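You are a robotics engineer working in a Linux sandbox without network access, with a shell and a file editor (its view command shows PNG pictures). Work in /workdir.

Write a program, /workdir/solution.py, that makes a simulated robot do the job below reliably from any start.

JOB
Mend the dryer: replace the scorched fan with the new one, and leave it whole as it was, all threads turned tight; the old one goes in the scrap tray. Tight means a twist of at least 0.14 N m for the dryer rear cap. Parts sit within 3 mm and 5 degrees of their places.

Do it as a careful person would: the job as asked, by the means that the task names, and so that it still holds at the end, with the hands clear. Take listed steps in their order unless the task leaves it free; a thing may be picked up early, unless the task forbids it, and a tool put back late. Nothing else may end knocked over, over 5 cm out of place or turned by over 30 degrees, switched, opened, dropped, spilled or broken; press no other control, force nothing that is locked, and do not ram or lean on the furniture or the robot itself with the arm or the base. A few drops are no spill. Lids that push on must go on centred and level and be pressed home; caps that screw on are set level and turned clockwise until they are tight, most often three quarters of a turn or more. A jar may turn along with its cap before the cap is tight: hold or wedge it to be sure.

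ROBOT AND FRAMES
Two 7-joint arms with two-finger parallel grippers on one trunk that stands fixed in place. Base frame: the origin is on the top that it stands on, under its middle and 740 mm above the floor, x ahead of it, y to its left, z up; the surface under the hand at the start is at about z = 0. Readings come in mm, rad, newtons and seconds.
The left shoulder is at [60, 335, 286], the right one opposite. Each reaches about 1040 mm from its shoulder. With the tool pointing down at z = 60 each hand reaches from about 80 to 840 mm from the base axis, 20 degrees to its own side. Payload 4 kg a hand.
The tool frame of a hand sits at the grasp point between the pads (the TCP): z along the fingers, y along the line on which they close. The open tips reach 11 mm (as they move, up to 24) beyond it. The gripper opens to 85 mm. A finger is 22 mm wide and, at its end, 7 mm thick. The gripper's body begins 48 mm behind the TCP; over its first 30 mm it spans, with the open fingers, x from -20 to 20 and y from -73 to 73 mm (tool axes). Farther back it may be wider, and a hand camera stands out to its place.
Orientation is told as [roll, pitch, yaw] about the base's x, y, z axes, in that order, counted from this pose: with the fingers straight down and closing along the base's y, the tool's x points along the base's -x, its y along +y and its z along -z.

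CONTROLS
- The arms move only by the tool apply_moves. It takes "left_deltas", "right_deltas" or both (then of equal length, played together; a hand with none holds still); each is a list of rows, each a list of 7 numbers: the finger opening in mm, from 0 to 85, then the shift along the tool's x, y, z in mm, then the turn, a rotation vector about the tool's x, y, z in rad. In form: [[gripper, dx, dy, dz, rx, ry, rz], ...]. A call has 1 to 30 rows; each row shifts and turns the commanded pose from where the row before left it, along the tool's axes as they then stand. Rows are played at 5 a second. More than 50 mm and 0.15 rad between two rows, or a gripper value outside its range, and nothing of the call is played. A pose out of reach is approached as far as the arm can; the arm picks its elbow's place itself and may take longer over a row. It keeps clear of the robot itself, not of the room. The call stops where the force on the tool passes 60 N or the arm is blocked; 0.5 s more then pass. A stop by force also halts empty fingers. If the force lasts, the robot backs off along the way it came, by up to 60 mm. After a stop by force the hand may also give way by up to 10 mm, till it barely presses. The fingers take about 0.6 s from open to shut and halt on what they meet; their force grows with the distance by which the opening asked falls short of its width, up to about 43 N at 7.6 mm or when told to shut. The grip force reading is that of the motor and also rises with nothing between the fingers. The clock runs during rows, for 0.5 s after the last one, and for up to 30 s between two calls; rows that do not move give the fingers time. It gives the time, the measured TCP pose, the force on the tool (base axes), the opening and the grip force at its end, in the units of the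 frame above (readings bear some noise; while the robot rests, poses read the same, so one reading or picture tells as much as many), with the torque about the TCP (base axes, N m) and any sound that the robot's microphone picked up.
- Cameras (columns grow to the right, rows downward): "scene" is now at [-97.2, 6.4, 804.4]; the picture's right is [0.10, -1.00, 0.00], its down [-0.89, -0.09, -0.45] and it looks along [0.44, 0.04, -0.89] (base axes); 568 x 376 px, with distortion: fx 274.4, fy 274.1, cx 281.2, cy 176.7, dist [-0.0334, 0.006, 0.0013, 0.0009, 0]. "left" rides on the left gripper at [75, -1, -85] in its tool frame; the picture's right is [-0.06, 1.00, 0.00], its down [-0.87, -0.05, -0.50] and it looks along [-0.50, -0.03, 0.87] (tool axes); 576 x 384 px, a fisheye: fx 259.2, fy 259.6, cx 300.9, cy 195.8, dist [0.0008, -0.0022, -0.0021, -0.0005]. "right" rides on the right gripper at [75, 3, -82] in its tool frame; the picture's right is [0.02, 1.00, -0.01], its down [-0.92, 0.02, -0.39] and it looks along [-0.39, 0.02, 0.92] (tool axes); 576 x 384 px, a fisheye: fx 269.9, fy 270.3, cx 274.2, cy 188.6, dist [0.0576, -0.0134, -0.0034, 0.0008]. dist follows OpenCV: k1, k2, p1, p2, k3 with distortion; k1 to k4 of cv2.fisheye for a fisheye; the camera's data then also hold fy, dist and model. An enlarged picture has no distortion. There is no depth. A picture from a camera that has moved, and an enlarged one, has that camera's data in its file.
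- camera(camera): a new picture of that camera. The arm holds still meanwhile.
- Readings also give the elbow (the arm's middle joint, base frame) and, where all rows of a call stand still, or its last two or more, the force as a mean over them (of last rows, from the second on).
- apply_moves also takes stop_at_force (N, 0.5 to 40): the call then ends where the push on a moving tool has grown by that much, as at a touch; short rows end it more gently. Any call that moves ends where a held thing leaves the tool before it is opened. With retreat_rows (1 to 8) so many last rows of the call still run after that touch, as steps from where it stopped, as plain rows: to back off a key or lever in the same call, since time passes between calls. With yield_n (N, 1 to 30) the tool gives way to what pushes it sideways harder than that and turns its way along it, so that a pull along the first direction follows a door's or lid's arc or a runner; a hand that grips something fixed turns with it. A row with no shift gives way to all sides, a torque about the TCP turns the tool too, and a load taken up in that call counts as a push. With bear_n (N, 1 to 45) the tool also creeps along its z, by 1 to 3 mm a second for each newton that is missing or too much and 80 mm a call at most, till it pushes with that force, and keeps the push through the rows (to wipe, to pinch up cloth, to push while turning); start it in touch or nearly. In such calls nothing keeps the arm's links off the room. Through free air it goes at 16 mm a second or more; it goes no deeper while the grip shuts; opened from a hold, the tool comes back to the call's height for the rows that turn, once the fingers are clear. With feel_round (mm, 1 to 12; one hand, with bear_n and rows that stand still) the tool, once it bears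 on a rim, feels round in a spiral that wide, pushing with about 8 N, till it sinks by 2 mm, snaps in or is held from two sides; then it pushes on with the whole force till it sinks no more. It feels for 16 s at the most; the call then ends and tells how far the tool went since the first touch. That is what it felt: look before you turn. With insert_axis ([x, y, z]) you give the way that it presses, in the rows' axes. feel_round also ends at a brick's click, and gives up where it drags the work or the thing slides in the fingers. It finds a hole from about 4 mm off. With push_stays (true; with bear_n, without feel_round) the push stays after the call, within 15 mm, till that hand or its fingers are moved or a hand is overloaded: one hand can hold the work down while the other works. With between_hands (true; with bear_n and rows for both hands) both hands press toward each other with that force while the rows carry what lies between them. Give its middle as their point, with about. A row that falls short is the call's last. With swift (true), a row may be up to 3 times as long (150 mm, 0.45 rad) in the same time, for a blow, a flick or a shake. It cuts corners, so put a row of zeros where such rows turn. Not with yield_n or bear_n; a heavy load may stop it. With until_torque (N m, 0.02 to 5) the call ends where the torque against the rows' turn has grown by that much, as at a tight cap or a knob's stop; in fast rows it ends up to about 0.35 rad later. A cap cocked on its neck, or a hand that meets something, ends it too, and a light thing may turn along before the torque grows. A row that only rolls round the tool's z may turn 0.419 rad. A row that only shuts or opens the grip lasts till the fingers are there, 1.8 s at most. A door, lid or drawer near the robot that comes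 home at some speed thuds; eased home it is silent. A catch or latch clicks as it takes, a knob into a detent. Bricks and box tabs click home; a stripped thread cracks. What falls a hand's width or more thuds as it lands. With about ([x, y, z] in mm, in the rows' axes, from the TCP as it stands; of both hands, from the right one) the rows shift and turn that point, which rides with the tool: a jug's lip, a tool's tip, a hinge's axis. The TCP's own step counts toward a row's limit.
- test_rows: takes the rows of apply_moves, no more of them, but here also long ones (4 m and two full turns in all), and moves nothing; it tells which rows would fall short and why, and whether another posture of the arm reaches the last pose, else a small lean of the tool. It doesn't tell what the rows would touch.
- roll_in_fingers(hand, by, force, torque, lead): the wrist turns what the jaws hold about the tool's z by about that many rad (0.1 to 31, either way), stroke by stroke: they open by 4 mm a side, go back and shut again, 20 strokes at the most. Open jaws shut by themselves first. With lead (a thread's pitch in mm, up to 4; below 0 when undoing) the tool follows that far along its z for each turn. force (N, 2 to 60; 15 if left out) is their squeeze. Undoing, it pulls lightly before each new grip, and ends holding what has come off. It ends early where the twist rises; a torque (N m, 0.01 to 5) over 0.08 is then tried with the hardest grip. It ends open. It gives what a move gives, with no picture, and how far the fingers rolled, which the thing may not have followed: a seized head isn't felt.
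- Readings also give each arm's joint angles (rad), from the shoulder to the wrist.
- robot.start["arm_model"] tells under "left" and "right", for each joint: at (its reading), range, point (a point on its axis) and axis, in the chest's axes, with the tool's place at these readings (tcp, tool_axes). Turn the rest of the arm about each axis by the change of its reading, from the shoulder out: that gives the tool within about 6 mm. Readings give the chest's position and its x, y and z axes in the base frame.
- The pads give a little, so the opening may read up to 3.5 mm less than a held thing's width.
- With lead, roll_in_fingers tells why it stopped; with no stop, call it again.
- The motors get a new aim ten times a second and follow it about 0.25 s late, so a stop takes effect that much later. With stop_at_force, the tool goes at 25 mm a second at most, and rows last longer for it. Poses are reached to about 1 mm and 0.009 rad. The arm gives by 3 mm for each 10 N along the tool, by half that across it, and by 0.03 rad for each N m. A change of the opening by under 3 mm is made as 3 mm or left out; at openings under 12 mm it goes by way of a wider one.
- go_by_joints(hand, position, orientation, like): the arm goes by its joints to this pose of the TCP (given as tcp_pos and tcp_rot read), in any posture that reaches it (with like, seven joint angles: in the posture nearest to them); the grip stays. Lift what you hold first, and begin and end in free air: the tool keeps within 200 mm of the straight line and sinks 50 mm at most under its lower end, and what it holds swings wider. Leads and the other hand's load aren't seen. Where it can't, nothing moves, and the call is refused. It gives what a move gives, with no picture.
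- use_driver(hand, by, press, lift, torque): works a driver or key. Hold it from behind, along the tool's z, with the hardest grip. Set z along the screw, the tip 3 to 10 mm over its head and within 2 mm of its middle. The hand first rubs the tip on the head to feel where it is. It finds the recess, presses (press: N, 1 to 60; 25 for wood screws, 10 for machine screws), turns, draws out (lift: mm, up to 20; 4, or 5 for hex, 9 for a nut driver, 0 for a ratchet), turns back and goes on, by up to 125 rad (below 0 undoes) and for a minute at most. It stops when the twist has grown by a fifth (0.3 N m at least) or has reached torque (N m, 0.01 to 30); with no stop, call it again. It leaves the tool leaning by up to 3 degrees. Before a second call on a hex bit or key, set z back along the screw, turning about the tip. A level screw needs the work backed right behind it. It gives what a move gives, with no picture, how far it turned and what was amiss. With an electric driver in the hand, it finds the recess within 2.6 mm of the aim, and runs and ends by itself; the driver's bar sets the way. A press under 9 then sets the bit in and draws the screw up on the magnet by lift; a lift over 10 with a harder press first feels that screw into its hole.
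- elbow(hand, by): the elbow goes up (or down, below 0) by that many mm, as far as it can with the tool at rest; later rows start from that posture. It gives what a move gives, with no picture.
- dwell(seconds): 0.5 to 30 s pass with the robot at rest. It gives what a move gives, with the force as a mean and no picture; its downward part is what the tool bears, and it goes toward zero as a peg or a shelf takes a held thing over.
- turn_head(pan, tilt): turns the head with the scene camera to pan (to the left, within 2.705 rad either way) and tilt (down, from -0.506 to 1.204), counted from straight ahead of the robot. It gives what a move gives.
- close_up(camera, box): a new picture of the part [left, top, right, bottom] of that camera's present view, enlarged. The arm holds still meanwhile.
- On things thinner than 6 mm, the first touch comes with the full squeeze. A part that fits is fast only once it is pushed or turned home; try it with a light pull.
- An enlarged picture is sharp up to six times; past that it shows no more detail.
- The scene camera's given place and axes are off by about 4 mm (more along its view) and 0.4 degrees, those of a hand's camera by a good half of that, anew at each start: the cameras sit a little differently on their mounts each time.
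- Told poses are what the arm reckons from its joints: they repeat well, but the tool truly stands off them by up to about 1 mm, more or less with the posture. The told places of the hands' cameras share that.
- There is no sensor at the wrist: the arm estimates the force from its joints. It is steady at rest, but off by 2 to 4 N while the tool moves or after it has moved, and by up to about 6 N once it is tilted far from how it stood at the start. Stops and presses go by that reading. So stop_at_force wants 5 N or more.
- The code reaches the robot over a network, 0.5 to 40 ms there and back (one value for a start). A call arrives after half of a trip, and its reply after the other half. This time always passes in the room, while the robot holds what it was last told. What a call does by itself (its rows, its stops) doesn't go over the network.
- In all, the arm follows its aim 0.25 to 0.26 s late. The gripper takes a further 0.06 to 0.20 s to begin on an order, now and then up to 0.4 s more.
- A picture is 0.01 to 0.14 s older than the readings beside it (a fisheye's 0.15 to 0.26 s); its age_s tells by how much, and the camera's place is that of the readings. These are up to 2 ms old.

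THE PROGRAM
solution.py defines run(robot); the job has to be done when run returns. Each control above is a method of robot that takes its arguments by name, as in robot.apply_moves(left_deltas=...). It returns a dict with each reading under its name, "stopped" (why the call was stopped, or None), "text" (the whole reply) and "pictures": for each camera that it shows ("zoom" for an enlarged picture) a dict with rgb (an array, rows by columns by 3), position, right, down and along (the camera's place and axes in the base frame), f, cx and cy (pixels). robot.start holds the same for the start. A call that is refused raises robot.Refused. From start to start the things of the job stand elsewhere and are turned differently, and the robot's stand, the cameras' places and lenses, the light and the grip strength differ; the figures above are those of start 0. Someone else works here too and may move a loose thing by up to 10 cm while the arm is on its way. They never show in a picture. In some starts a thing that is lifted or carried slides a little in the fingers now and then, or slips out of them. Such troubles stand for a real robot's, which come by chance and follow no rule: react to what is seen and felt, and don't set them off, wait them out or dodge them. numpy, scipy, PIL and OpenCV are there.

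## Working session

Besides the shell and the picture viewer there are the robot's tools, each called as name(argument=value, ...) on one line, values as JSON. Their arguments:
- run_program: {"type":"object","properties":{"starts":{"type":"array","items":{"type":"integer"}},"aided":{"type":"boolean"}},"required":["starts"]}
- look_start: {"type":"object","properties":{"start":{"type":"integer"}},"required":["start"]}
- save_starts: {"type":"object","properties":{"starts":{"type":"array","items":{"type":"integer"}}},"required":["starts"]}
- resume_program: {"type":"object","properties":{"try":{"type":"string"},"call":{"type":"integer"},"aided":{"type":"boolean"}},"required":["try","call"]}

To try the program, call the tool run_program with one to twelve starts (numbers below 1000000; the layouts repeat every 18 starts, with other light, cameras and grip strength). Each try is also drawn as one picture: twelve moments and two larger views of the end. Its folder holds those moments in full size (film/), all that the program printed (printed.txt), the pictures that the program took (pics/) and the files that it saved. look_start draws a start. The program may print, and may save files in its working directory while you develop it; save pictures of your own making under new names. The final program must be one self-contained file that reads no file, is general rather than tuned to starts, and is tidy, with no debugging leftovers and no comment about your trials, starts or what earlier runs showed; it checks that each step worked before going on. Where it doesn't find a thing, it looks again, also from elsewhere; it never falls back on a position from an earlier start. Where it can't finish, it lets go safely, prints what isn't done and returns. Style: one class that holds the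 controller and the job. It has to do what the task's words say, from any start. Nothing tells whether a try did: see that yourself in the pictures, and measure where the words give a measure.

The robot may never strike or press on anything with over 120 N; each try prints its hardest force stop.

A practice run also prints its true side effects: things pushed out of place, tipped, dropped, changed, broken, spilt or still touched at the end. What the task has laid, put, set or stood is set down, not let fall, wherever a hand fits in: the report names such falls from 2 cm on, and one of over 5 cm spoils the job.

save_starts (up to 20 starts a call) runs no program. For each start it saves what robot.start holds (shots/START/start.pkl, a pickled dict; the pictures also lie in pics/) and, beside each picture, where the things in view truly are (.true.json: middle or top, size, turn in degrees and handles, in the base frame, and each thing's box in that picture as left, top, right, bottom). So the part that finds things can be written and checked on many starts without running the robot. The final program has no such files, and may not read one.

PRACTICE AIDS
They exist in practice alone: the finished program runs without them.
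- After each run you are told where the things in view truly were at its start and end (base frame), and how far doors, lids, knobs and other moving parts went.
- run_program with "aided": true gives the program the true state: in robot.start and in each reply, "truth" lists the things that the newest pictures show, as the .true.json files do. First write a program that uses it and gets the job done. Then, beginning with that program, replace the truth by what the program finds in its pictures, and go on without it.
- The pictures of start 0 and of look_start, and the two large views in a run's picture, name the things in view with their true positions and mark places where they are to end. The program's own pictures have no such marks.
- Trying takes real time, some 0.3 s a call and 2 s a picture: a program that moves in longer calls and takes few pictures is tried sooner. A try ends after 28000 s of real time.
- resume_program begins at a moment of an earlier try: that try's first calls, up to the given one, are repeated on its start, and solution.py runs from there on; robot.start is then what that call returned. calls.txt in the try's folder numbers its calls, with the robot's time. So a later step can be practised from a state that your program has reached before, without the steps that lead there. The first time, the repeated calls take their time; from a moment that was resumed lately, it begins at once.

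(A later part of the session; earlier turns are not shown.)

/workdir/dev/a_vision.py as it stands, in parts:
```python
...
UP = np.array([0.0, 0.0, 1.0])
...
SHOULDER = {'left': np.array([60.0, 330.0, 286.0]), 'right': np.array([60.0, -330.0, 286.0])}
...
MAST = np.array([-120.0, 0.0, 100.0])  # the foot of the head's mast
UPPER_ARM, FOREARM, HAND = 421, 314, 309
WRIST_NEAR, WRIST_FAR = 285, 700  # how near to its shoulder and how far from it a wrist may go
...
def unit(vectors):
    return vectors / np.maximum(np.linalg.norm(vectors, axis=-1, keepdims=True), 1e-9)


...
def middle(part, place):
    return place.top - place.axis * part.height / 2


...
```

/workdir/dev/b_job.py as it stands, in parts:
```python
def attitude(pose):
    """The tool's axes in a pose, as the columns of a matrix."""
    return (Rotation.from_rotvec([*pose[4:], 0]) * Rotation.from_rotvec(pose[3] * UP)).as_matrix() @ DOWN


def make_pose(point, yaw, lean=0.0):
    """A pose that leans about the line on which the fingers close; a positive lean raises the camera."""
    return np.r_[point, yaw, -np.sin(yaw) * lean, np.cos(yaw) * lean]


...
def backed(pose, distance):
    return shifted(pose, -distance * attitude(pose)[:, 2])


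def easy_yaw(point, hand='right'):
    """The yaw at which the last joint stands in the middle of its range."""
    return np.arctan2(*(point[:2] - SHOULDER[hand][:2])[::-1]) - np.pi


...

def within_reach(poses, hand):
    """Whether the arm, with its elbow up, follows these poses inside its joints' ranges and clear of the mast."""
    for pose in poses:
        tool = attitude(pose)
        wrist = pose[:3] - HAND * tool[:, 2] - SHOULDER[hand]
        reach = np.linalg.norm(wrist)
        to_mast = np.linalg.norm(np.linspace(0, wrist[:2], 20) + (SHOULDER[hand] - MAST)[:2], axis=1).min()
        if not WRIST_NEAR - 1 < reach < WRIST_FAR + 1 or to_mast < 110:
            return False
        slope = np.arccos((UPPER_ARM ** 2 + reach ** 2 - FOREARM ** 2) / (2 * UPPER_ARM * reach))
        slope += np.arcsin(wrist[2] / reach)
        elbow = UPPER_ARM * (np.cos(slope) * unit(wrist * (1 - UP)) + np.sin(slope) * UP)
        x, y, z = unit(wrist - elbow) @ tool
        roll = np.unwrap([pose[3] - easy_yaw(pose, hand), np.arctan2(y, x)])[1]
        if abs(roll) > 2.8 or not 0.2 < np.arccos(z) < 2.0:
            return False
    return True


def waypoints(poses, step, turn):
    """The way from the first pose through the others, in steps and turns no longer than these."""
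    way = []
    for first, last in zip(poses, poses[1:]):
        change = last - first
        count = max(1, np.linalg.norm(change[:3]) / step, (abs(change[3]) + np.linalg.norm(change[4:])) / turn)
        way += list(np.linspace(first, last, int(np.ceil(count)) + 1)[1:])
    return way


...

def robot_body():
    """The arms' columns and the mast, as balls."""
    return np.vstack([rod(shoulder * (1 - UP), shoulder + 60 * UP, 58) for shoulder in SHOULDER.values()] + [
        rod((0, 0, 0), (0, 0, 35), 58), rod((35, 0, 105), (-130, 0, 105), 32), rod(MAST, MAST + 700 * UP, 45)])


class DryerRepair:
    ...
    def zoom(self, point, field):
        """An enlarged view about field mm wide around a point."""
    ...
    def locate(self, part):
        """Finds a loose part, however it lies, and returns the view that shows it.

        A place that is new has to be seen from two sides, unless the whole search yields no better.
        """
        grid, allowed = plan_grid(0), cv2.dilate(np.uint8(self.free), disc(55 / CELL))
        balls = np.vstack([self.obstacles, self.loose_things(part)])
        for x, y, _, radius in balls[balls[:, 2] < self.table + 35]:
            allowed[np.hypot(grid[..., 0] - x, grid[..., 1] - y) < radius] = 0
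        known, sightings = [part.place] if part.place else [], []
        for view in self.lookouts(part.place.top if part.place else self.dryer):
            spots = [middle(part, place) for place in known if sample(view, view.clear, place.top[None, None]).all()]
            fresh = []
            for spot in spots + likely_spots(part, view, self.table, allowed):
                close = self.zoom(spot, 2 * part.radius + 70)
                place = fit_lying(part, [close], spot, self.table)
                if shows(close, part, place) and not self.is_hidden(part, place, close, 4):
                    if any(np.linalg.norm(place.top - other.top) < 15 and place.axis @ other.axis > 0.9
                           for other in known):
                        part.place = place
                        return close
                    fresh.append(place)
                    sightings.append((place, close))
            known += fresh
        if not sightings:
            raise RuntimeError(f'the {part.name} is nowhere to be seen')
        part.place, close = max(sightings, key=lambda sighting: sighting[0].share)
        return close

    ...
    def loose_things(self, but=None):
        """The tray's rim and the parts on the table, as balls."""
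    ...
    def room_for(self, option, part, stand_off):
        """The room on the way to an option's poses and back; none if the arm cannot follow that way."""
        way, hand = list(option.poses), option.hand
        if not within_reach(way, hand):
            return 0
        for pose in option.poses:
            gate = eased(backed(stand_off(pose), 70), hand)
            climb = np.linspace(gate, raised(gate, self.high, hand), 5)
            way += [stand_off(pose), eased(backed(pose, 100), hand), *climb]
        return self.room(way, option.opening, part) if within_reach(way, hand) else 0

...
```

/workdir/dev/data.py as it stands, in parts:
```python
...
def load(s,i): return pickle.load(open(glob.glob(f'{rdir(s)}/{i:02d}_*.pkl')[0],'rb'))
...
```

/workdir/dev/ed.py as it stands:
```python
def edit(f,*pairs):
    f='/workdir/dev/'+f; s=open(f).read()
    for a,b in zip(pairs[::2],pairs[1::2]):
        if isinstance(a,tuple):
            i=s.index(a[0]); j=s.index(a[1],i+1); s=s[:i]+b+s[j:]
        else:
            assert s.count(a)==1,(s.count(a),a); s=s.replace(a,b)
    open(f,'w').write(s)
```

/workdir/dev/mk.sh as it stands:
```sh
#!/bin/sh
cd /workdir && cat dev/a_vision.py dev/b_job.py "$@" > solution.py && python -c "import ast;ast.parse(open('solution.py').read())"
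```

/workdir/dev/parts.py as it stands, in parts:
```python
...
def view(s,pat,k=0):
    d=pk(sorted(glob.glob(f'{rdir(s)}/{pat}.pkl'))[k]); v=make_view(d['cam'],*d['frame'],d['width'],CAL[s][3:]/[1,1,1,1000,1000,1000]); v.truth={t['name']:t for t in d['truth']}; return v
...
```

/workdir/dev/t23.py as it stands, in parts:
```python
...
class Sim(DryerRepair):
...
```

```bash
cd /workdir && dev/mk.sh && python dev/t23.py > /tmp/before.txt; cat > /tmp/e.py <<'EOF'
from ed import edit
edit('b_job.py', ("def within_reach(poses, hand):", "def waypoints("), '''def forearm(pose, hand):
    """The places of the elbow, if it is kept up, and of the wrist."""
    wrist = backed(pose, HAND)[:3] - SHOULDER[hand]
    reach = np.linalg.norm(wrist)
    slope = np.arccos(min(1, (UPPER_ARM ** 2 + reach ** 2 - FOREARM ** 2) / (2 * UPPER_ARM * reach)))
    slope += np.arcsin(wrist[2] / reach)
    return SHOULDER[hand] + [UPPER_ARM * (np.cos(slope) * unit(wrist * (1 - UP)) + np.sin(slope) * UP), wrist]


def within_reach(poses, hand):
    """Whether the arm, with its elbow up, follows these poses inside its joints' ranges and clear of the mast."""
    for pose in poses:
        elbow, wrist = forearm(pose, hand)
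        to_mast = np.linalg.norm((np.linspace(SHOULDER[hand], wrist, 20) - MAST)[:, :2], axis=1).min()
        if not WRIST_NEAR - 1 < np.linalg.norm(wrist - SHOULDER[hand]) < WRIST_FAR + 1 or to_mast < 110:
            return False
        x, y, z = unit(wrist - elbow) @ attitude(pose)
        roll = np.unwrap([pose[3] - easy_yaw(pose, hand), np.arctan2(y, x)])[1]
        if abs(roll) > 2.8 or not 0.2 < np.arccos(z) < 2.0:
            return False
    return True


''', '''        if not within_reach(way, hand):
            return 0
        for pose in option.poses:
''', '''        if not within_reach(way, hand) or gap_along(*forearm(way[0], hand), self.obstacles) < 60:
            return 0
        for pose in option.poses:
''', '''def robot_body():
''', '''def gap_along(first, last, balls):
    """The least gap between a straight line and these balls."""
    distances, _ = cKDTree(np.linspace(first, last, 100)).query(balls[:, :3])
    return (distances - balls[:, 3]).min()


def robot_body():
''', '''        balls = np.vstack([self.obstacles, self.loose_things(part)])
        distances, _ = cKDTree(np.linspace(middle(part, place), view.origin, 100)).query(balls[:, :3])
        return (distances < balls[:, 3] + gap).any()
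''', '''        return gap_along(middle(part, place), view.origin, np.vstack([self.obstacles, self.loose_things(part)])) < gap
''')
EOF
PYTHONPATH=dev python /tmp/e.py; dev/mk.sh; python dev/t23.py > /tmp/after.txt; cat /tmp/before.txt /tmp/after.txt; python dev/t30.py | grep -v "left 0 NO \[\]"
cat > dev/t34.py <<'EOF'
import sys; sys.path.insert(0,'/workdir/dev')
from t23 import *
from scipy.spatial.transform import Rotation as R
M=pickle.load(open('shots/0/start.pkl','rb'))['arm_model']
def fk(q,h='left'):
    m=M[h]; P=np.array(m['point']+[m['tcp']],float); A=np.array(m['axis']+m['tool_axes'],float)
    for i in range(7):
        r=R.from_rotvec(A[i]*(q[i]-m['at'][i])); P[i+1:]=r.apply(P[i+1:]-P[i])+P[i]; A[i+1:]=r.apply(A[i+1:])
    return P+[0,0,286]
s=Sim(pickle.load(open('runs/046_start103/map.pkl','rb')))
for q in ([-0.1,1.2,-0.6,1.4,-0.6,0.9,2.2],[0.0,1.1,-0.5,1.4,-0.7,1.0,2.2]):
    P=fk(q); e,w=forearm(make_pose(P[5]-HAND*UP,0),'left')
    print(P[[3,5,7]].round().tolist(),e.round(),gap_along(P[3],P[5],s.obstacles),gap_along(e,w,s.obstacles))
EOF
python dev/t34.py
```

```text
('new fan', 149) [1, 1, 1, 1, 1, 2, 2, 2, 2, 2, 2, 2, 2, 2, 2, 2, 2, 2, 2, 2, 2, 2, 2, 2, 2, 2, 2, 2, 2, 2, 2, 2, 3, 3, 3, 99]
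('new fan', 180) [2, 2, 2, 2, 2, 2, 2, 2, 2, 2, 2, 2, 2, 2, 2, 3, 4, 99]
('cap', 90) [1, 1, 1, 1, 1, 1, 1, 1, 2, 2, 2, 2]
('filter', 90) [1, 1, 1, 1, 1, 1, 2, 2, 2, 2, 2, 99]
('cap', 180) [2, 2, 2, 2, 2, 2]
('filter', 180) [2, 2, 3, 3, 3, 4]
start43 new fan 180 99 [150.0, -20.0] NOROOM
start50 filter 90 99 [160.0, -10.0] NOROOM
start51 new fan 149 99 [100.0, -48.0] NOROOM
('new fan', 149) [1, 1, 1, 1, 1, 2, 2, 2, 2, 2, 2, 2, 2, 2, 2, 2, 2, 2, 2, 2, 2, 2, 2, 2, 2, 2, 2, 2, 2, 2, 2, 2, 3, 3, 3, 99]
('new fan', 180) [2, 2, 2, 2, 2, 2, 2, 2, 2, 2, 2, 2, 2, 2, 2, 3, 4, 99]
('cap', 90) [1, 1, 1, 1, 1, 1, 1, 1, 2, 2, 2, 2]
('filter', 90) [1, 1, 1, 1, 1, 1, 2, 2, 2, 2, 2, 99]
('cap', 180) [2, 2, 2, 2, 2, 2]
('filter', 180) [2, 2, 3, 3, 3, 4]
start43 new fan 180 99 [150.0, -20.0] NOROOM
start50 filter 90 99 [160.0, -10.0] NOROOM
start51 new fan 149 99 [100.0, -48.0] NOROOM
0 20 left 0 NO [[100.0, 255.0], [110.0, 252.0], [145.0, 252.0], [120.0, 232.0]]
11 20 left 5 NO []
12 20 left 8 NO [[110.0, 32.0], [145.0, -2.0], [140.0, 18.0], [108.0, 28.0], [100.0, 15.0], [140.0, 25.0], [115.0, 38.0], [115.0, 25.0], [135.0, 30.0], [90.0, 25.0], [132.0, 15.0]]
[[448.0, 375.0, 442.0], [607.0, 210.0, 226.0], [517.0, -39.0, 67.0]] [425. 250. 480.] 43.730064163287196 38.625348144318636
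[[434.0, 336.0, 480.0], [603.0, 182.0, 264.0], [496.0, -61.0, 105.0]] [407. 235. 504.] 59.0752687199481 64.4330056660594
```

```bash
cd /workdir && sed -i 's/self.obstacles) < 60:/self.obstacles) < 70:/' dev/b_job.py && dev/mk.sh && awk 'length>120' solution.py | wc -l; wc -l solution.py; python dev/t30.py | grep -v "left 0 NO \[\]"; cp dev/a_vision.py dev/a_vision_v4.py; cp dev/b_job.py dev/b_job_v4.py
```

```text
0
1252 solution.py
0 20 left 0 NO [[100.0, 255.0], [110.0, 252.0], [145.0, 252.0], [120.0, 232.0]]
11 20 left 5 NO []
12 20 left 8 NO [[110.0, 32.0], [145.0, -2.0], [140.0, 18.0], [108.0, 28.0], [100.0, 15.0], [140.0, 25.0], [115.0, 38.0], [115.0, 25.0], [135.0, 30.0], [90.0, 25.0], [132.0, 15.0]]
```

run_program(starts=[124,125,126,127,128,129,130,131,132,133,134,135])

```text
start 124: the program ran to its end; ended at 574 s after 401 calls; force stops 0; side effects: none; picture: runs/047_start124/film.png
truly, at the start (base frame, mm): new fan middle [414.0, 125.0, 6.0], turned 126.0 degrees; dryer rear cap middle [311.0, 73.0, 164.0], turned 41.0 degrees; scrap tray top [90.0, -103.0, 0.0], turned -145.0 degrees; dryer repair leaflet middle [620.0, 51.0, 123.0], turned -134.0 degrees
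truly, at the end (base frame, mm): new fan middle [311.0, 73.0, 164.0], turned -149.0 degrees; dryer rear cap middle [311.0, 73.0, 164.0], turned -67.0 degrees; scorched fan middle [90.0, -103.0, 10.0], turned -144.0 degrees; scrap tray top [90.0, -103.0, 0.0], turned -145.0 degrees; scrap tray middle [90.0, -103.0, 10.0], turned -145.0 degrees; comb nozzle box middle [270.0, -431.0, 43.0], turned -135.0 degrees
The dryer is mended.

start 125: the program ran to its end; ended at 795 s after 573 calls; force stops 0; side effects: none; picture: runs/047_start125/film.png
truly, at the start (base frame, mm): new fan middle [271.0, 199.0, 7.0], turned 27.0 degrees; dryer rear cap middle [191.0, 93.0, 159.0], turned -77.0 degrees; scrap tray top [191.0, -235.0, 2.0], turned -88.0 degrees; comb nozzle box middle [542.0, -280.0, 33.0], turned -146.0 degrees; scrap tray middle [191.0, -235.0, 12.0], turned -88.0 degrees
truly, at the end (base frame, mm): new fan middle [191.0, 93.0, 160.0], turned 5.0 degrees; dryer rear cap middle [191.0, 93.0, 159.0], turned 31.0 degrees; scorched fan middle [189.0, -234.0, 11.0], turned -90.0 degrees; scrap tray top [191.0, -235.0, 2.0], turned -88.0 degrees; scrap tray middle [191.0, -235.0, 12.0], turned -88.0 degrees; comb nozzle box middle [542.0, -280.0, 33.0], turned -146.0 degrees
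Trying to put the scorched fan in the tray: the old fan slipped out of the fingers.
Trying to put back the filter: the filter has slid in the fingers.
Trying to put back the filter: the filter has slid in the fingers.
Trying to put back the filter: the filter has slid in the fingers.
The dryer is mended.

start 126: the program ran to its end; ended at 591 s after 411 calls; force stops 0; side effects: none; picture: runs/047_start126/film.png
truly, at the start (base frame, mm): new fan middle [89.0, 195.0, 10.0], turned 41.0 degrees; dryer rear cap middle [190.0, 160.0, 169.0], turned -154.0 degrees; scrap tray top [96.0, -143.0, 4.0], turned -101.0 degrees; dryer repair leaflet middle [406.0, 378.0, 131.0], turned -89.0 degrees; comb nozzle box middle [386.0, -278.0, 37.0], turned 151.0 degrees
truly, at the end (base frame, mm): new fan middle [190.0, 160.0, 168.0], turned -82.0 degrees; dryer rear cap middle [190.0, 160.0, 167.0], turned -80.0 degrees; scorched fan middle [91.0, -168.0, 13.0], turned -86.0 degrees; scrap tray top [96.0, -143.0, 4.0], turned -101.0 degrees; scrap tray middle [96.0, -143.0, 13.0], turned -101.0 degrees; comb nozzle box middle [386.0, -278.0, 37.0], turned 151.0 degrees; diffuser nozzle box middle [383.0, -425.0, 75.0], turned -63.0 degrees
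The dryer is mended.

start 127: the program ran to its end; ended at 721 s after 477 calls; force stops 0; side effects: none; picture: runs/047_start127/film.png
truly, at the start (base frame, mm): new fan middle [147.0, 246.0, 9.0], turned 141.0 degrees; dryer rear cap middle [196.0, 113.0, 172.0], turned -141.0 degrees; scrap tray top [121.0, -192.0, 3.0], turned -93.0 degrees; dryer repair leaflet middle [423.0, 322.0, 136.0], turned -90.0 degrees; comb nozzle box middle [470.0, -283.0, 48.0], turned -101.0 degrees
truly, at the end (base frame, mm): new fan middle [196.0, 113.0, 171.0], turned 24.0 degrees; dryer rear cap middle [196.0, 113.0, 170.0], turned 62.0 degrees; scorched fan middle [116.0, -192.0, 13.0], turned -148.0 degrees; scrap tray top [121.0, -192.0, 3.0], turned -93.0 degrees; scrap tray middle [121.0, -192.0, 12.0], turned -93.0 degrees; comb nozzle box middle [470.0, -283.0, 48.0], turned -101.0 degrees
The dryer is mended.

start 128: the program ran to its end; ended at 614 s after 442 calls; force stops 0; side effects: none; picture: runs/047_start128/film.png
truly, at the start (base frame, mm): new fan middle [205.0, 290.0, 3.0], turned -54.0 degrees; dryer rear cap middle [214.0, 104.0, 172.0], turned -101.0 degrees; scrap tray top [88.0, -188.0, -3.0], turned -109.0 degrees; dryer repair leaflet middle [461.0, 210.0, 120.0], turned -112.0 degrees
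truly, at the end (base frame, mm): new fan middle [214.0, 104.0, 172.0], turned -36.0 degrees; dryer rear cap middle [214.0, 104.0, 172.0], turned -57.0 degrees; scorched fan middle [76.0, -192.0, 7.0], turned -161.0 degrees; scrap tray top [88.0, -188.0, -3.0], turned -109.0 degrees; scrap tray middle [88.0, -188.0, 7.0], turned -109.0 degrees; comb nozzle box middle [408.0, -378.0, 44.0], turned -102.0 degrees
Trying to put back the filter: the filter is no longer there.
The dryer is mended.

start 129: the program ran to its end; ended at 521 s after 380 calls; force stops 0; side effects: none; picture: runs/047_start129/film.png
truly, at the start (base frame, mm): new fan middle [260.0, 313.0, 4.0], turned -155.0 degrees; dryer rear cap middle [347.0, 173.0, 160.0], turned 24.0 degrees; scrap tray top [262.0, -104.0, -2.0], turned -111.0 degrees; dryer repair leaflet middle [579.0, 433.0, 128.0], turned -91.0 degrees
truly, at the end (base frame, mm): new fan middle [347.0, 173.0, 160.0], turned -171.0 degrees; dryer rear cap middle [347.0, 173.0, 159.0], turned -12.0 degrees; scorched fan middle [263.0, -103.0, 8.0], turned -109.0 degrees; scrap tray top [262.0, -104.0, -2.0], turned -111.0 degrees; scrap tray middle [262.0, -104.0, 8.0], turned -111.0 degrees; comb nozzle box middle [563.0, -245.0, 43.0], turned -146.0 degrees
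The dryer is mended.

start 130: the program ran to its end; ended at 621 s after 428 calls; force stops 0; side effects: none; picture: runs/047_start130/film.png
truly, at the start (base frame, mm): new fan middle [197.0, 270.0, 10.0], turned 51.0 degrees; dryer rear cap middle [148.0, 99.0, 179.0], turned -176.0 degrees; scrap tray top [66.0, -180.0, 3.0], turned -90.0 degrees; dryer repair leaflet middle [396.0, 392.0, 136.0], turned -104.0 degrees; comb nozzle box middle [358.0, -338.0, 53.0], turned -131.0 degrees
truly, at the end (base frame, mm): new fan middle [148.0, 99.0, 178.0], turned 98.0 degrees; dryer rear cap middle [148.0, 99.0, 177.0], turned -2.0 degrees; scorched fan middle [55.0, -206.0, 14.0], turned -158.0 degrees; scrap tray top [66.0, -180.0, 3.0], turned -90.0 degrees; scrap tray middle [66.0, -180.0, 13.0], turned -90.0 degrees
The dryer is mended.

start 131: the program ran to its end; ended at 568 s after 402 calls; force stops 0; side effects: none; picture: runs/047_start131/film.png
truly, at the start (base frame, mm): new fan middle [209.0, 254.0, 8.0], turned -76.0 degrees; dryer rear cap middle [286.0, 139.0, 162.0], turned -52.0 degrees; scrap tray top [195.0, -137.0, 2.0], turned -87.0 degrees; scrap tray middle [195.0, -137.0, 12.0], turned -87.0 degrees; comb nozzle box middle [440.0, -361.0, 45.0], turned -157.0 degrees
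truly, at the end (base frame, mm): new fan middle [286.0, 139.0, 160.0], turned -92.0 degrees; dryer rear cap middle [286.0, 139.0, 159.0], turned 45.0 degrees; scorched fan middle [196.0, -137.0, 11.0], turned -72.0 degrees; scrap tray top [195.0, -137.0, 2.0], turned -87.0 degrees; scrap tray middle [195.0, -137.0, 12.0], turned -87.0 degrees; comb nozzle box middle [440.0, -361.0, 45.0], turned -157.0 degrees
The dryer is mended.

start 132: the program ran to its end; ended at 712 s after 496 calls; force stops 0; side effects: none; picture: runs/047_start132/film.png
truly, at the start (base frame, mm): new fan middle [413.0, 197.0, 3.0], turned 104.0 degrees; dryer rear cap middle [308.0, 96.0, 167.0], turned -126.0 degrees; scrap tray top [82.0, -127.0, -3.0], turned -127.0 degrees; dryer repair leaflet middle [628.0, 158.0, 131.0], turned -124.0 degrees
truly, at the end (base frame, mm): new fan middle [308.0, 96.0, 168.0], turned -7.0 degrees; dryer rear cap middle [308.0, 96.0, 167.0], turned 21.0 degrees; scorched fan middle [66.0, -148.0, 7.0], turned -134.0 degrees; scrap tray top [82.0, -127.0, -3.0], turned -127.0 degrees; scrap tray middle [82.0, -127.0, 7.0], turned -127.0 degrees; comb nozzle box middle [321.0, -379.0, 45.0], turned -107.0 degrees; diffuser nozzle box middle [176.0, -515.0, 59.0], turned -165.0 degrees
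Trying to press on the new fan: the fingers missed the new fan.
The dryer is mended.

start 133: the program ran to its end; ended at 566 s after 403 calls; force stops 0; side effects: none; picture: runs/047_start133/film.png
truly, at the start (base frame, mm): new fan middle [139.0, 197.0, 3.0], turned 61.0 degrees; dryer rear cap middle [186.0, 91.0, 163.0], turned -83.0 degrees; scrap tray top [161.0, -222.0, -3.0], turned -76.0 degrees; dryer repair leaflet middle [349.0, 302.0, 120.0], turned -89.0 degrees; comb nozzle box middle [515.0, -314.0, 30.0], turned 46.0 degrees; scrap tray middle [161.0, -222.0, 7.0], turned -76.0 degrees
truly, at the end (base frame, mm): new fan middle [186.0, 91.0, 164.0], turned 65.0 degrees; dryer rear cap middle [186.0, 91.0, 163.0], turned -50.0 degrees; scorched fan middle [155.0, -225.0, 7.0], turned -126.0 degrees; scrap tray top [161.0, -222.0, -3.0], turned -76.0 degrees; scrap tray middle [161.0, -222.0, 7.0], turned -76.0 degrees; comb nozzle box middle [515.0, -314.0, 30.0], turned 46.0 degrees
The dryer is mended.

start 134: the program ran to its end; ended at 670 s after 470 calls; force stops 0; side effects: none; picture: runs/047_start134/film.png
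truly, at the start (base frame, mm): new fan middle [176.0, 302.0, 8.0], turned -58.0 degrees; dryer rear cap middle [206.0, 140.0, 182.0], turned -96.0 degrees; scrap tray top [123.0, -158.0, 2.0], turned -95.0 degrees; dryer repair leaflet middle [458.0, 303.0, 141.0], turned -103.0 degrees
truly, at the end (base frame, mm): new fan middle [206.0, 140.0, 183.0], turned -166.0 degrees; dryer rear cap middle [206.0, 140.0, 182.0], turned -18.0 degrees; scorched fan middle [123.0, -158.0, 12.0], turned -166.0 degrees; scrap tray top [123.0, -158.0, 2.0], turned -95.0 degrees; scrap tray middle [123.0, -158.0, 11.0], turned -95.0 degrees; comb nozzle box middle [419.0, -307.0, 24.0], turned -124.0 degrees
The dryer is mended.

start 135: the program ran to its end; ended at 579 s after 425 calls; force stops 0; side effects: none; picture: runs/047_start135/film.png
truly, at the start (base frame, mm): new fan middle [358.0, 101.0, 9.0], turned 80.0 degrees; dryer rear cap middle [269.0, 27.0, 172.0], turned -123.0 degrees; scrap tray top [34.0, -183.0, 3.0], turned -124.0 degrees; dryer repair leaflet middle [550.0, 69.0, 130.0], turned -125.0 degrees
truly, at the end (base frame, mm): new fan middle [269.0, 27.0, 173.0], turned 138.0 degrees; dryer rear cap middle [269.0, 27.0, 172.0], turned -44.0 degrees; scorched fan middle [40.0, -185.0, 13.0], turned -13.0 degrees; scrap tray top [34.0, -183.0, 3.0], turned -124.0 degrees; scrap tray middle [34.0, -183.0, 13.0], turned -124.0 degrees; comb nozzle box middle [288.0, -460.0, 53.0], turned -137.0 degrees
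The dryer is mended.
```

```bash
cd /workdir && python - <<'EOF'
import glob,cv2,json,re,numpy as np
cols=[]
for s in range(124,136):
    d=f'runs/047_start{s}'; F=sorted(glob.glob(d+'/pics/*zoom.png'))
    P=np.array([json.load(open(f[:-4]+'.json'))['position'] for f in F])
    ref=P[5]; idx=[i for i in range(len(F)) if np.linalg.norm(P[i]-ref)<6 and i>=5]
    pick=[idx[-3],idx[-2],idx[-1],len(F)-1]
    I=[cv2.resize(cv2.imread(F[i]),(190,190),interpolation=cv2.INTER_AREA) for i in pick]
    cv2.putText(I[0],str(s),(4,18),0,0.6,(0,255,255),2); cols.append(np.hstack(I))
cv2.imwrite('v/final047.png',np.hstack([np.vstack(cols[:6]),np.vstack(cols[6:])]))
EOF
```

```text
(no output)
```

View /workdir/v/final047.png

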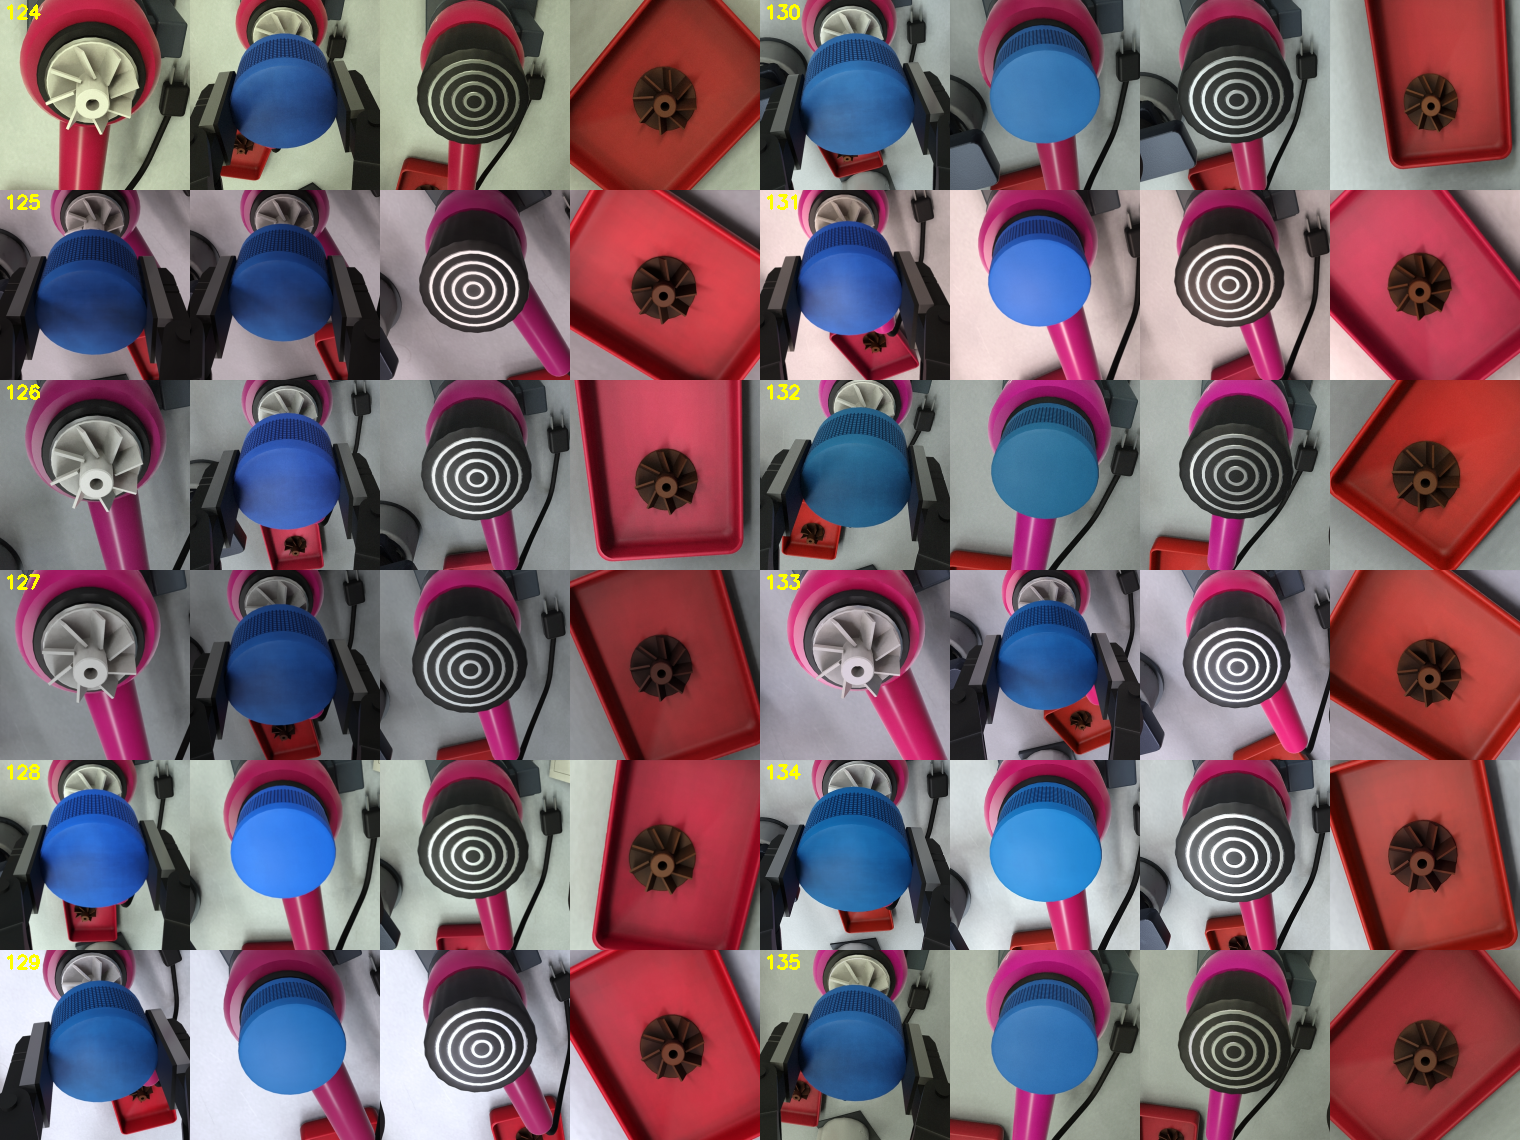

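View /workdir/runs/047_start125/film.png

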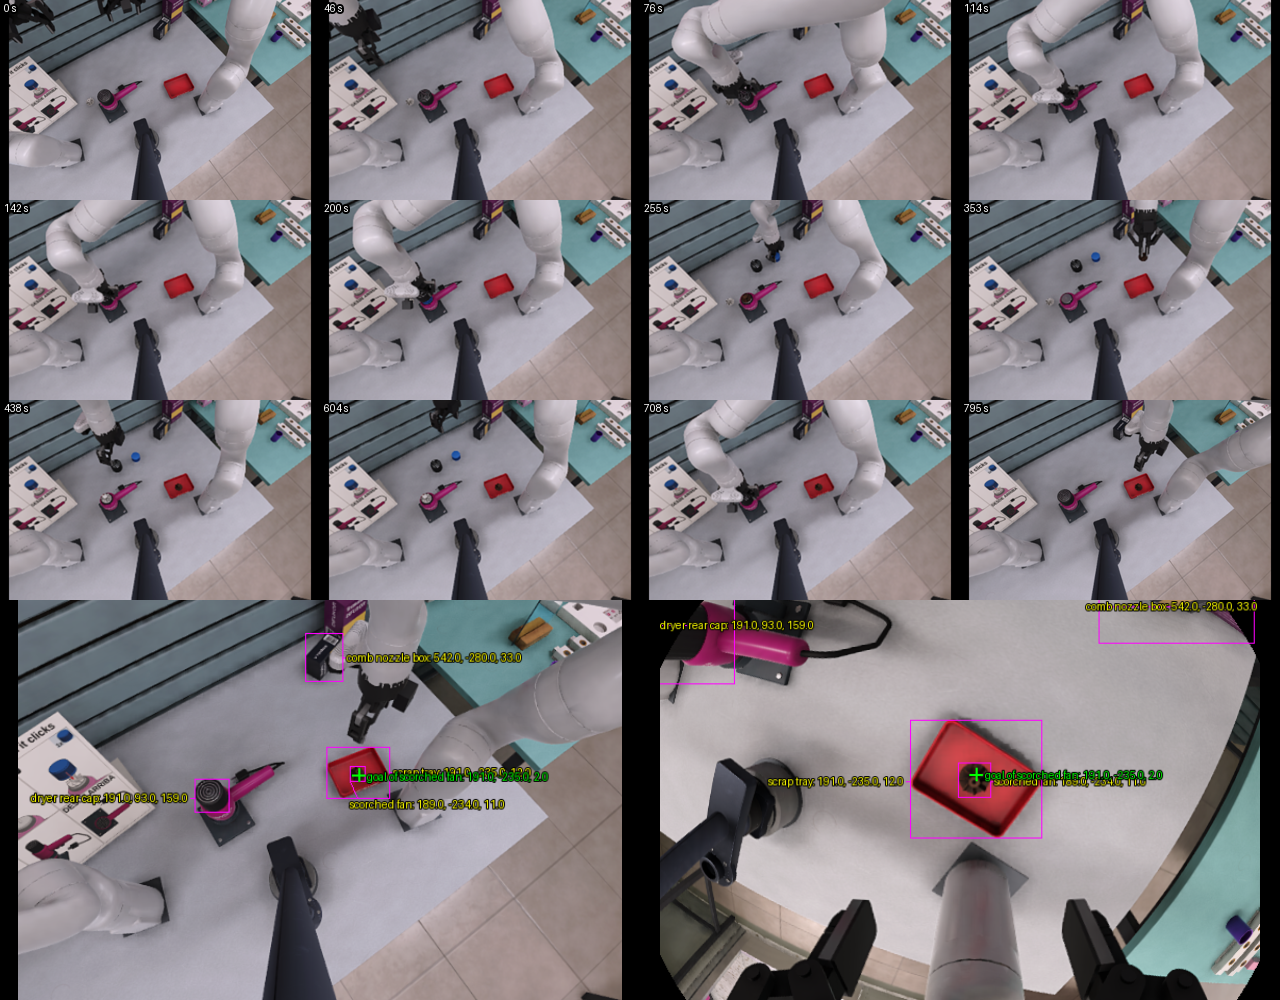

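run_program(starts=[136,137,138,139,140,141,142,143,144,145,146,147])

```text
start 136: the program ran to its end; ended at 689 s after 487 calls; force stops 0; side effects: none; picture: runs/048_start136/film.png
truly, at the start (base frame, mm): new fan middle [154.0, 109.0, 2.0], turned -133.0 degrees; dryer rear cap middle [204.0, 205.0, 158.0], turned -82.0 degrees; scrap tray top [188.0, -84.0, -4.0], turned -79.0 degrees; dryer repair leaflet middle [285.0, 555.0, 130.0], turned -92.0 degrees; comb nozzle box middle [541.0, -142.0, 45.0], turned -101.0 degrees; scrap tray middle [188.0, -84.0, 6.0], turned -79.0 degrees
truly, at the end (base frame, mm): dryer rear cap middle [204.0, 205.0, 158.0], turned -12.0 degrees; scorched fan middle [189.0, -82.0, 6.0], turned -113.0 degrees; scrap tray top [188.0, -84.0, -4.0], turned -79.0 degrees; scrap tray middle [188.0, -84.0, 6.0], turned -79.0 degrees; comb nozzle box middle [541.0, -142.0, 45.0], turned -101.0 degrees
The dryer is mended.

start 137: the program ran to its end; ended at 547 s after 397 calls; force stops 0; side effects: none; picture: runs/048_start137/film.png
truly, at the start (base frame, mm): new fan middle [222.0, 340.0, 1.0], turned 43.0 degrees; dryer rear cap middle [283.0, 235.0, 174.0], turned 101.0 degrees; scrap tray top [274.0, -81.0, -5.0], turned -78.0 degrees; scrap tray middle [274.0, -81.0, 5.0], turned -78.0 degrees; dryer repair leaflet middle [494.0, 451.0, 120.0], turned -80.0 degrees; comb nozzle box middle [620.0, -168.0, 16.0], turned -64.0 degrees
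truly, at the end (base frame, mm): new fan middle [283.0, 235.0, 174.0], turned 36.0 degrees; dryer rear cap middle [283.0, 235.0, 173.0], turned -39.0 degrees; scorched fan middle [275.0, -81.0, 5.0], turned -104.0 degrees; scrap tray top [274.0, -81.0, -5.0], turned -78.0 degrees; scrap tray middle [274.0, -81.0, 5.0], turned -78.0 degrees; comb nozzle box middle [620.0, -168.0, 16.0], turned -64.0 degrees
The dryer is mended.

start 138: the program ran to its end; ended at 691 s after 503 calls; force stops 0; side effects: none; picture: runs/048_start138/film.png
truly, at the start (base frame, mm): new fan middle [137.0, -53.0, 4.0], turned -143.0 degrees; dryer rear cap middle [167.0, 136.0, 168.0], turned -85.0 degrees; scrap tray top [148.0, -172.0, -3.0], turned -85.0 degrees; dryer repair leaflet middle [344.0, 407.0, 121.0], turned -99.0 degrees; comb nozzle box middle [472.0, -266.0, 48.0], turned -57.0 degrees
truly, at the end (base frame, mm): new fan middle [167.0, 136.0, 169.0], turned 9.0 degrees; dryer rear cap middle [167.0, 136.0, 168.0], turned -77.0 degrees; scorched fan middle [145.0, -171.0, 7.0], turned -132.0 degrees; scrap tray top [148.0, -172.0, -3.0], turned -85.0 degrees; scrap tray middle [148.0, -172.0, 7.0], turned -85.0 degrees; comb nozzle box middle [472.0, -266.0, 48.0], turned -57.0 degrees
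The dryer is mended.

start 139: the program ran to its end; ended at 906 s after 667 calls; force stops 0; side effects: none; picture: runs/048_start139/film.png
truly, at the start (base frame, mm): new fan middle [217.0, 108.0, 3.0], turned 32.0 degrees; dryer rear cap middle [312.0, 147.0, 164.0], turned 46.0 degrees; scrap tray top [222.0, -160.0, -3.0], turned -107.0 degrees; dryer repair leaflet middle [462.0, 441.0, 136.0], turned -82.0 degrees; scrap tray middle [222.0, -160.0, 6.0], turned -107.0 degrees
truly, at the end (base frame, mm): new fan middle [312.0, 147.0, 164.0], turned 15.0 degrees; dryer rear cap middle [312.0, 147.0, 164.0], turned 56.0 degrees; scorched fan middle [221.0, -159.0, 7.0], turned -110.0 degrees; scrap tray top [223.0, -160.0, -3.0], turned -107.0 degrees; scrap tray middle [223.0, -160.0, 6.0], turned -107.0 degrees
Trying to press on the new fan: the new fan slipped out of the fingers.
Trying to press on the new fan: the new fan slipped out of the fingers.
Trying to put back the filter: the filter slipped out of the fingers.
The dryer is mended.

start 140: the program ran to its end; ended at 607 s after 426 calls; force stops 0; side effects: none; picture: runs/048_start140/film.png
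truly, at the start (base frame, mm): new fan middle [357.0, 135.0, 7.0], turned -119.0 degrees; dryer rear cap middle [259.0, 26.0, 181.0], turned -129.0 degrees; scrap tray top [30.0, -180.0, 0.0], turned -118.0 degrees; dryer repair leaflet middle [618.0, 111.0, 131.0], turned -125.0 degrees
truly, at the end (base frame, mm): new fan middle [259.0, 26.0, 181.0], turned -117.0 degrees; dryer rear cap middle [259.0, 26.0, 181.0], turned -98.0 degrees; scorched fan middle [37.0, -182.0, 11.0], turned -27.0 degrees; scrap tray top [30.0, -180.0, 0.0], turned -118.0 degrees; scrap tray middle [30.0, -180.0, 10.0], turned -118.0 degrees; comb nozzle box middle [221.0, -459.0, 49.0], turned -92.0 degrees
The dryer is mended.

start 141: the program ran to its end; ended at 557 s after 402 calls; force stops 0; side effects: none; picture: runs/048_start141/film.png
truly, at the start (base frame, mm): new fan middle [252.0, 133.0, 7.0], turned -63.0 degrees; dryer rear cap middle [205.0, 9.0, 166.0], turned 163.0 degrees; scrap tray top [6.0, -192.0, 1.0], turned -113.0 degrees; dryer repair leaflet middle [505.0, 93.0, 120.0], turned -119.0 degrees
truly, at the end (base frame, mm): new fan middle [205.0, 9.0, 165.0], turned -62.0 degrees; dryer rear cap middle [205.0, 9.0, 165.0], turned -158.0 degrees; scorched fan middle [4.0, -192.0, 11.0], turned -32.0 degrees; scrap tray top [6.0, -192.0, 1.0], turned -113.0 degrees; scrap tray middle [6.0, -192.0, 11.0], turned -113.0 degrees; comb nozzle box middle [214.0, -485.0, 44.0], turned -166.0 degrees
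The dryer is mended.

start 142: the program ran to its end; ended at 554 s after 389 calls; force stops 0; side effects: none; picture: runs/048_start142/film.png
truly, at the start (base frame, mm): new fan middle [414.0, 125.0, 6.0], turned 126.0 degrees; dryer rear cap middle [311.0, 73.0, 164.0], turned 41.0 degrees; scrap tray top [90.0, -103.0, 0.0], turned -145.0 degrees; dryer repair leaflet middle [620.0, 52.0, 123.0], turned -134.0 degrees
truly, at the end (base frame, mm): new fan middle [311.0, 73.0, 164.0], turned 118.0 degrees; dryer rear cap middle [311.0, 73.0, 164.0], turned -68.0 degrees; scorched fan middle [90.0, -104.0, 10.0], turned -129.0 degrees; scrap tray top [91.0, -103.0, 0.0], turned -145.0 degrees; scrap tray middle [91.0, -103.0, 10.0], turned -145.0 degrees; comb nozzle box middle [271.0, -431.0, 43.0], turned -135.0 degrees
The dryer is mended.

start 143: the program ran to its end; ended at 576 s after 416 calls; force stops 0; side effects: none; picture: runs/048_start143/film.png
truly, at the start (base frame, mm): new fan middle [271.0, 199.0, 7.0], turned 27.0 degrees; dryer rear cap middle [191.0, 93.0, 159.0], turned -77.0 degrees; scrap tray top [191.0, -235.0, 2.0], turned -88.0 degrees
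truly, at the end (base frame, mm): new fan middle [191.0, 93.0, 160.0], turned 6.0 degrees; dryer rear cap middle [191.0, 93.0, 159.0], turned 32.0 degrees; scorched fan middle [193.0, -235.0, 11.0], turned -117.0 degrees; scrap tray top [191.0, -235.0, 2.0], turned -88.0 degrees; scrap tray middle [191.0, -235.0, 12.0], turned -88.0 degrees; comb nozzle box middle [542.0, -280.0, 33.0], turned -146.0 degrees
The dryer is mended.

start 144: the program ran to its end; ended at 692 s after 474 calls; force stops 0; side effects: none; picture: runs/048_start144/film.png
truly, at the start (base frame, mm): new fan middle [89.0, 195.0, 10.0], turned 41.0 degrees; dryer rear cap middle [190.0, 160.0, 169.0], turned -154.0 degrees; scrap tray top [96.0, -143.0, 4.0], turned -101.0 degrees; dryer repair leaflet middle [406.0, 378.0, 131.0], turned -89.0 degrees
truly, at the end (base frame, mm): new fan middle [190.0, 160.0, 168.0], turned -98.0 degrees; dryer rear cap middle [190.0, 160.0, 167.0], turned -79.0 degrees; scorched fan middle [92.0, -166.0, 13.0], turned -109.0 degrees; scrap tray top [96.0, -143.0, 4.0], turned -101.0 degrees; scrap tray middle [96.0, -143.0, 13.0], turned -101.0 degrees; comb nozzle box middle [386.0, -278.0, 37.0], turned 151.0 degrees; diffuser nozzle box middle [383.0, -425.0, 75.0], turned -63.0 degrees
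Trying to press on the new fan: the fingers missed the new fan.
The dryer is mended.

start 145: the program ran to its end; ended at 646 s after 442 calls; force stops 0; side effects: none; picture: runs/048_start145/film.png
truly, at the start (base frame, mm): new fan middle [147.0, 246.0, 9.0], turned 141.0 degrees; dryer rear cap middle [196.0, 113.0, 172.0], turned -141.0 degrees; scrap tray top [121.0, -192.0, 3.0], turned -93.0 degrees; dryer repair leaflet middle [423.0, 322.0, 136.0], turned -90.0 degrees; comb nozzle box middle [470.0, -283.0, 48.0], turned -101.0 degrees; scrap tray middle [121.0, -192.0, 12.0], turned -93.0 degrees
truly, at the end (base frame, mm): new fan middle [196.0, 113.0, 171.0], turned -133.0 degrees; dryer rear cap middle [196.0, 113.0, 170.0], turned 55.0 degrees; scorched fan middle [116.0, -193.0, 13.0], turned -147.0 degrees; scrap tray top [121.0, -192.0, 3.0], turned -93.0 degrees; scrap tray middle [121.0, -192.0, 12.0], turned -93.0 degrees; comb nozzle box middle [470.0, -283.0, 48.0], turned -101.0 degrees
The dryer is mended.

start 146: the program ran to its end; ended at 1048 s after 857 calls; force stops 0; side effects: none; picture: runs/048_start146/film.png
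truly, at the start (base frame, mm): new fan middle [205.0, 290.0, 3.0], turned -54.0 degrees; dryer rear cap middle [214.0, 104.0, 172.0], turned -101.0 degrees; scrap tray top [88.0, -188.0, -3.0], turned -109.0 degrees; dryer repair leaflet middle [461.0, 210.0, 120.0], turned -112.0 degrees
truly, at the end (base frame, mm): new fan middle [214.0, 104.0, 172.0], turned -162.0 degrees; dryer rear cap middle [214.0, 104.0, 172.0], turned -22.0 degrees; scorched fan middle [89.0, -188.0, 7.0], turned -155.0 degrees; scrap tray top [88.0, -188.0, -3.0], turned -109.0 degrees; scrap tray middle [88.0, -188.0, 7.0], turned -109.0 degrees; comb nozzle box middle [408.0, -378.0, 44.0], turned -102.0 degrees
Trying to press on the new fan: the new fan slipped out of the fingers.
Trying to screw the cap on tight: the cap has slid in the fingers.
The dryer is mended.

start 147: the program ran to its end; ended at 580 s after 428 calls; force stops 0; side effects: none; picture: runs/048_start147/film.png
truly, at the start (base frame, mm): new fan middle [260.0, 313.0, 4.0], turned -155.0 degrees; dryer rear cap middle [347.0, 173.0, 160.0], turned 24.0 degrees; scrap tray top [262.0, -104.0, -2.0], turned -111.0 degrees
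truly, at the end (base frame, mm): new fan middle [347.0, 173.0, 160.0], turned -176.0 degrees; dryer rear cap middle [347.0, 173.0, 159.0], turned -14.0 degrees; scorched fan middle [262.0, -105.0, 8.0], turned -74.0 degrees; scrap tray top [262.0, -104.0, -2.0], turned -111.0 degrees; scrap tray middle [262.0, -104.0, 8.0], turned -111.0 degrees; comb nozzle box middle [563.0, -245.0, 43.0], turned -146.0 degrees
Trying to press on the new fan: the new fan slipped out of the fingers.
The dryer is mended.
```

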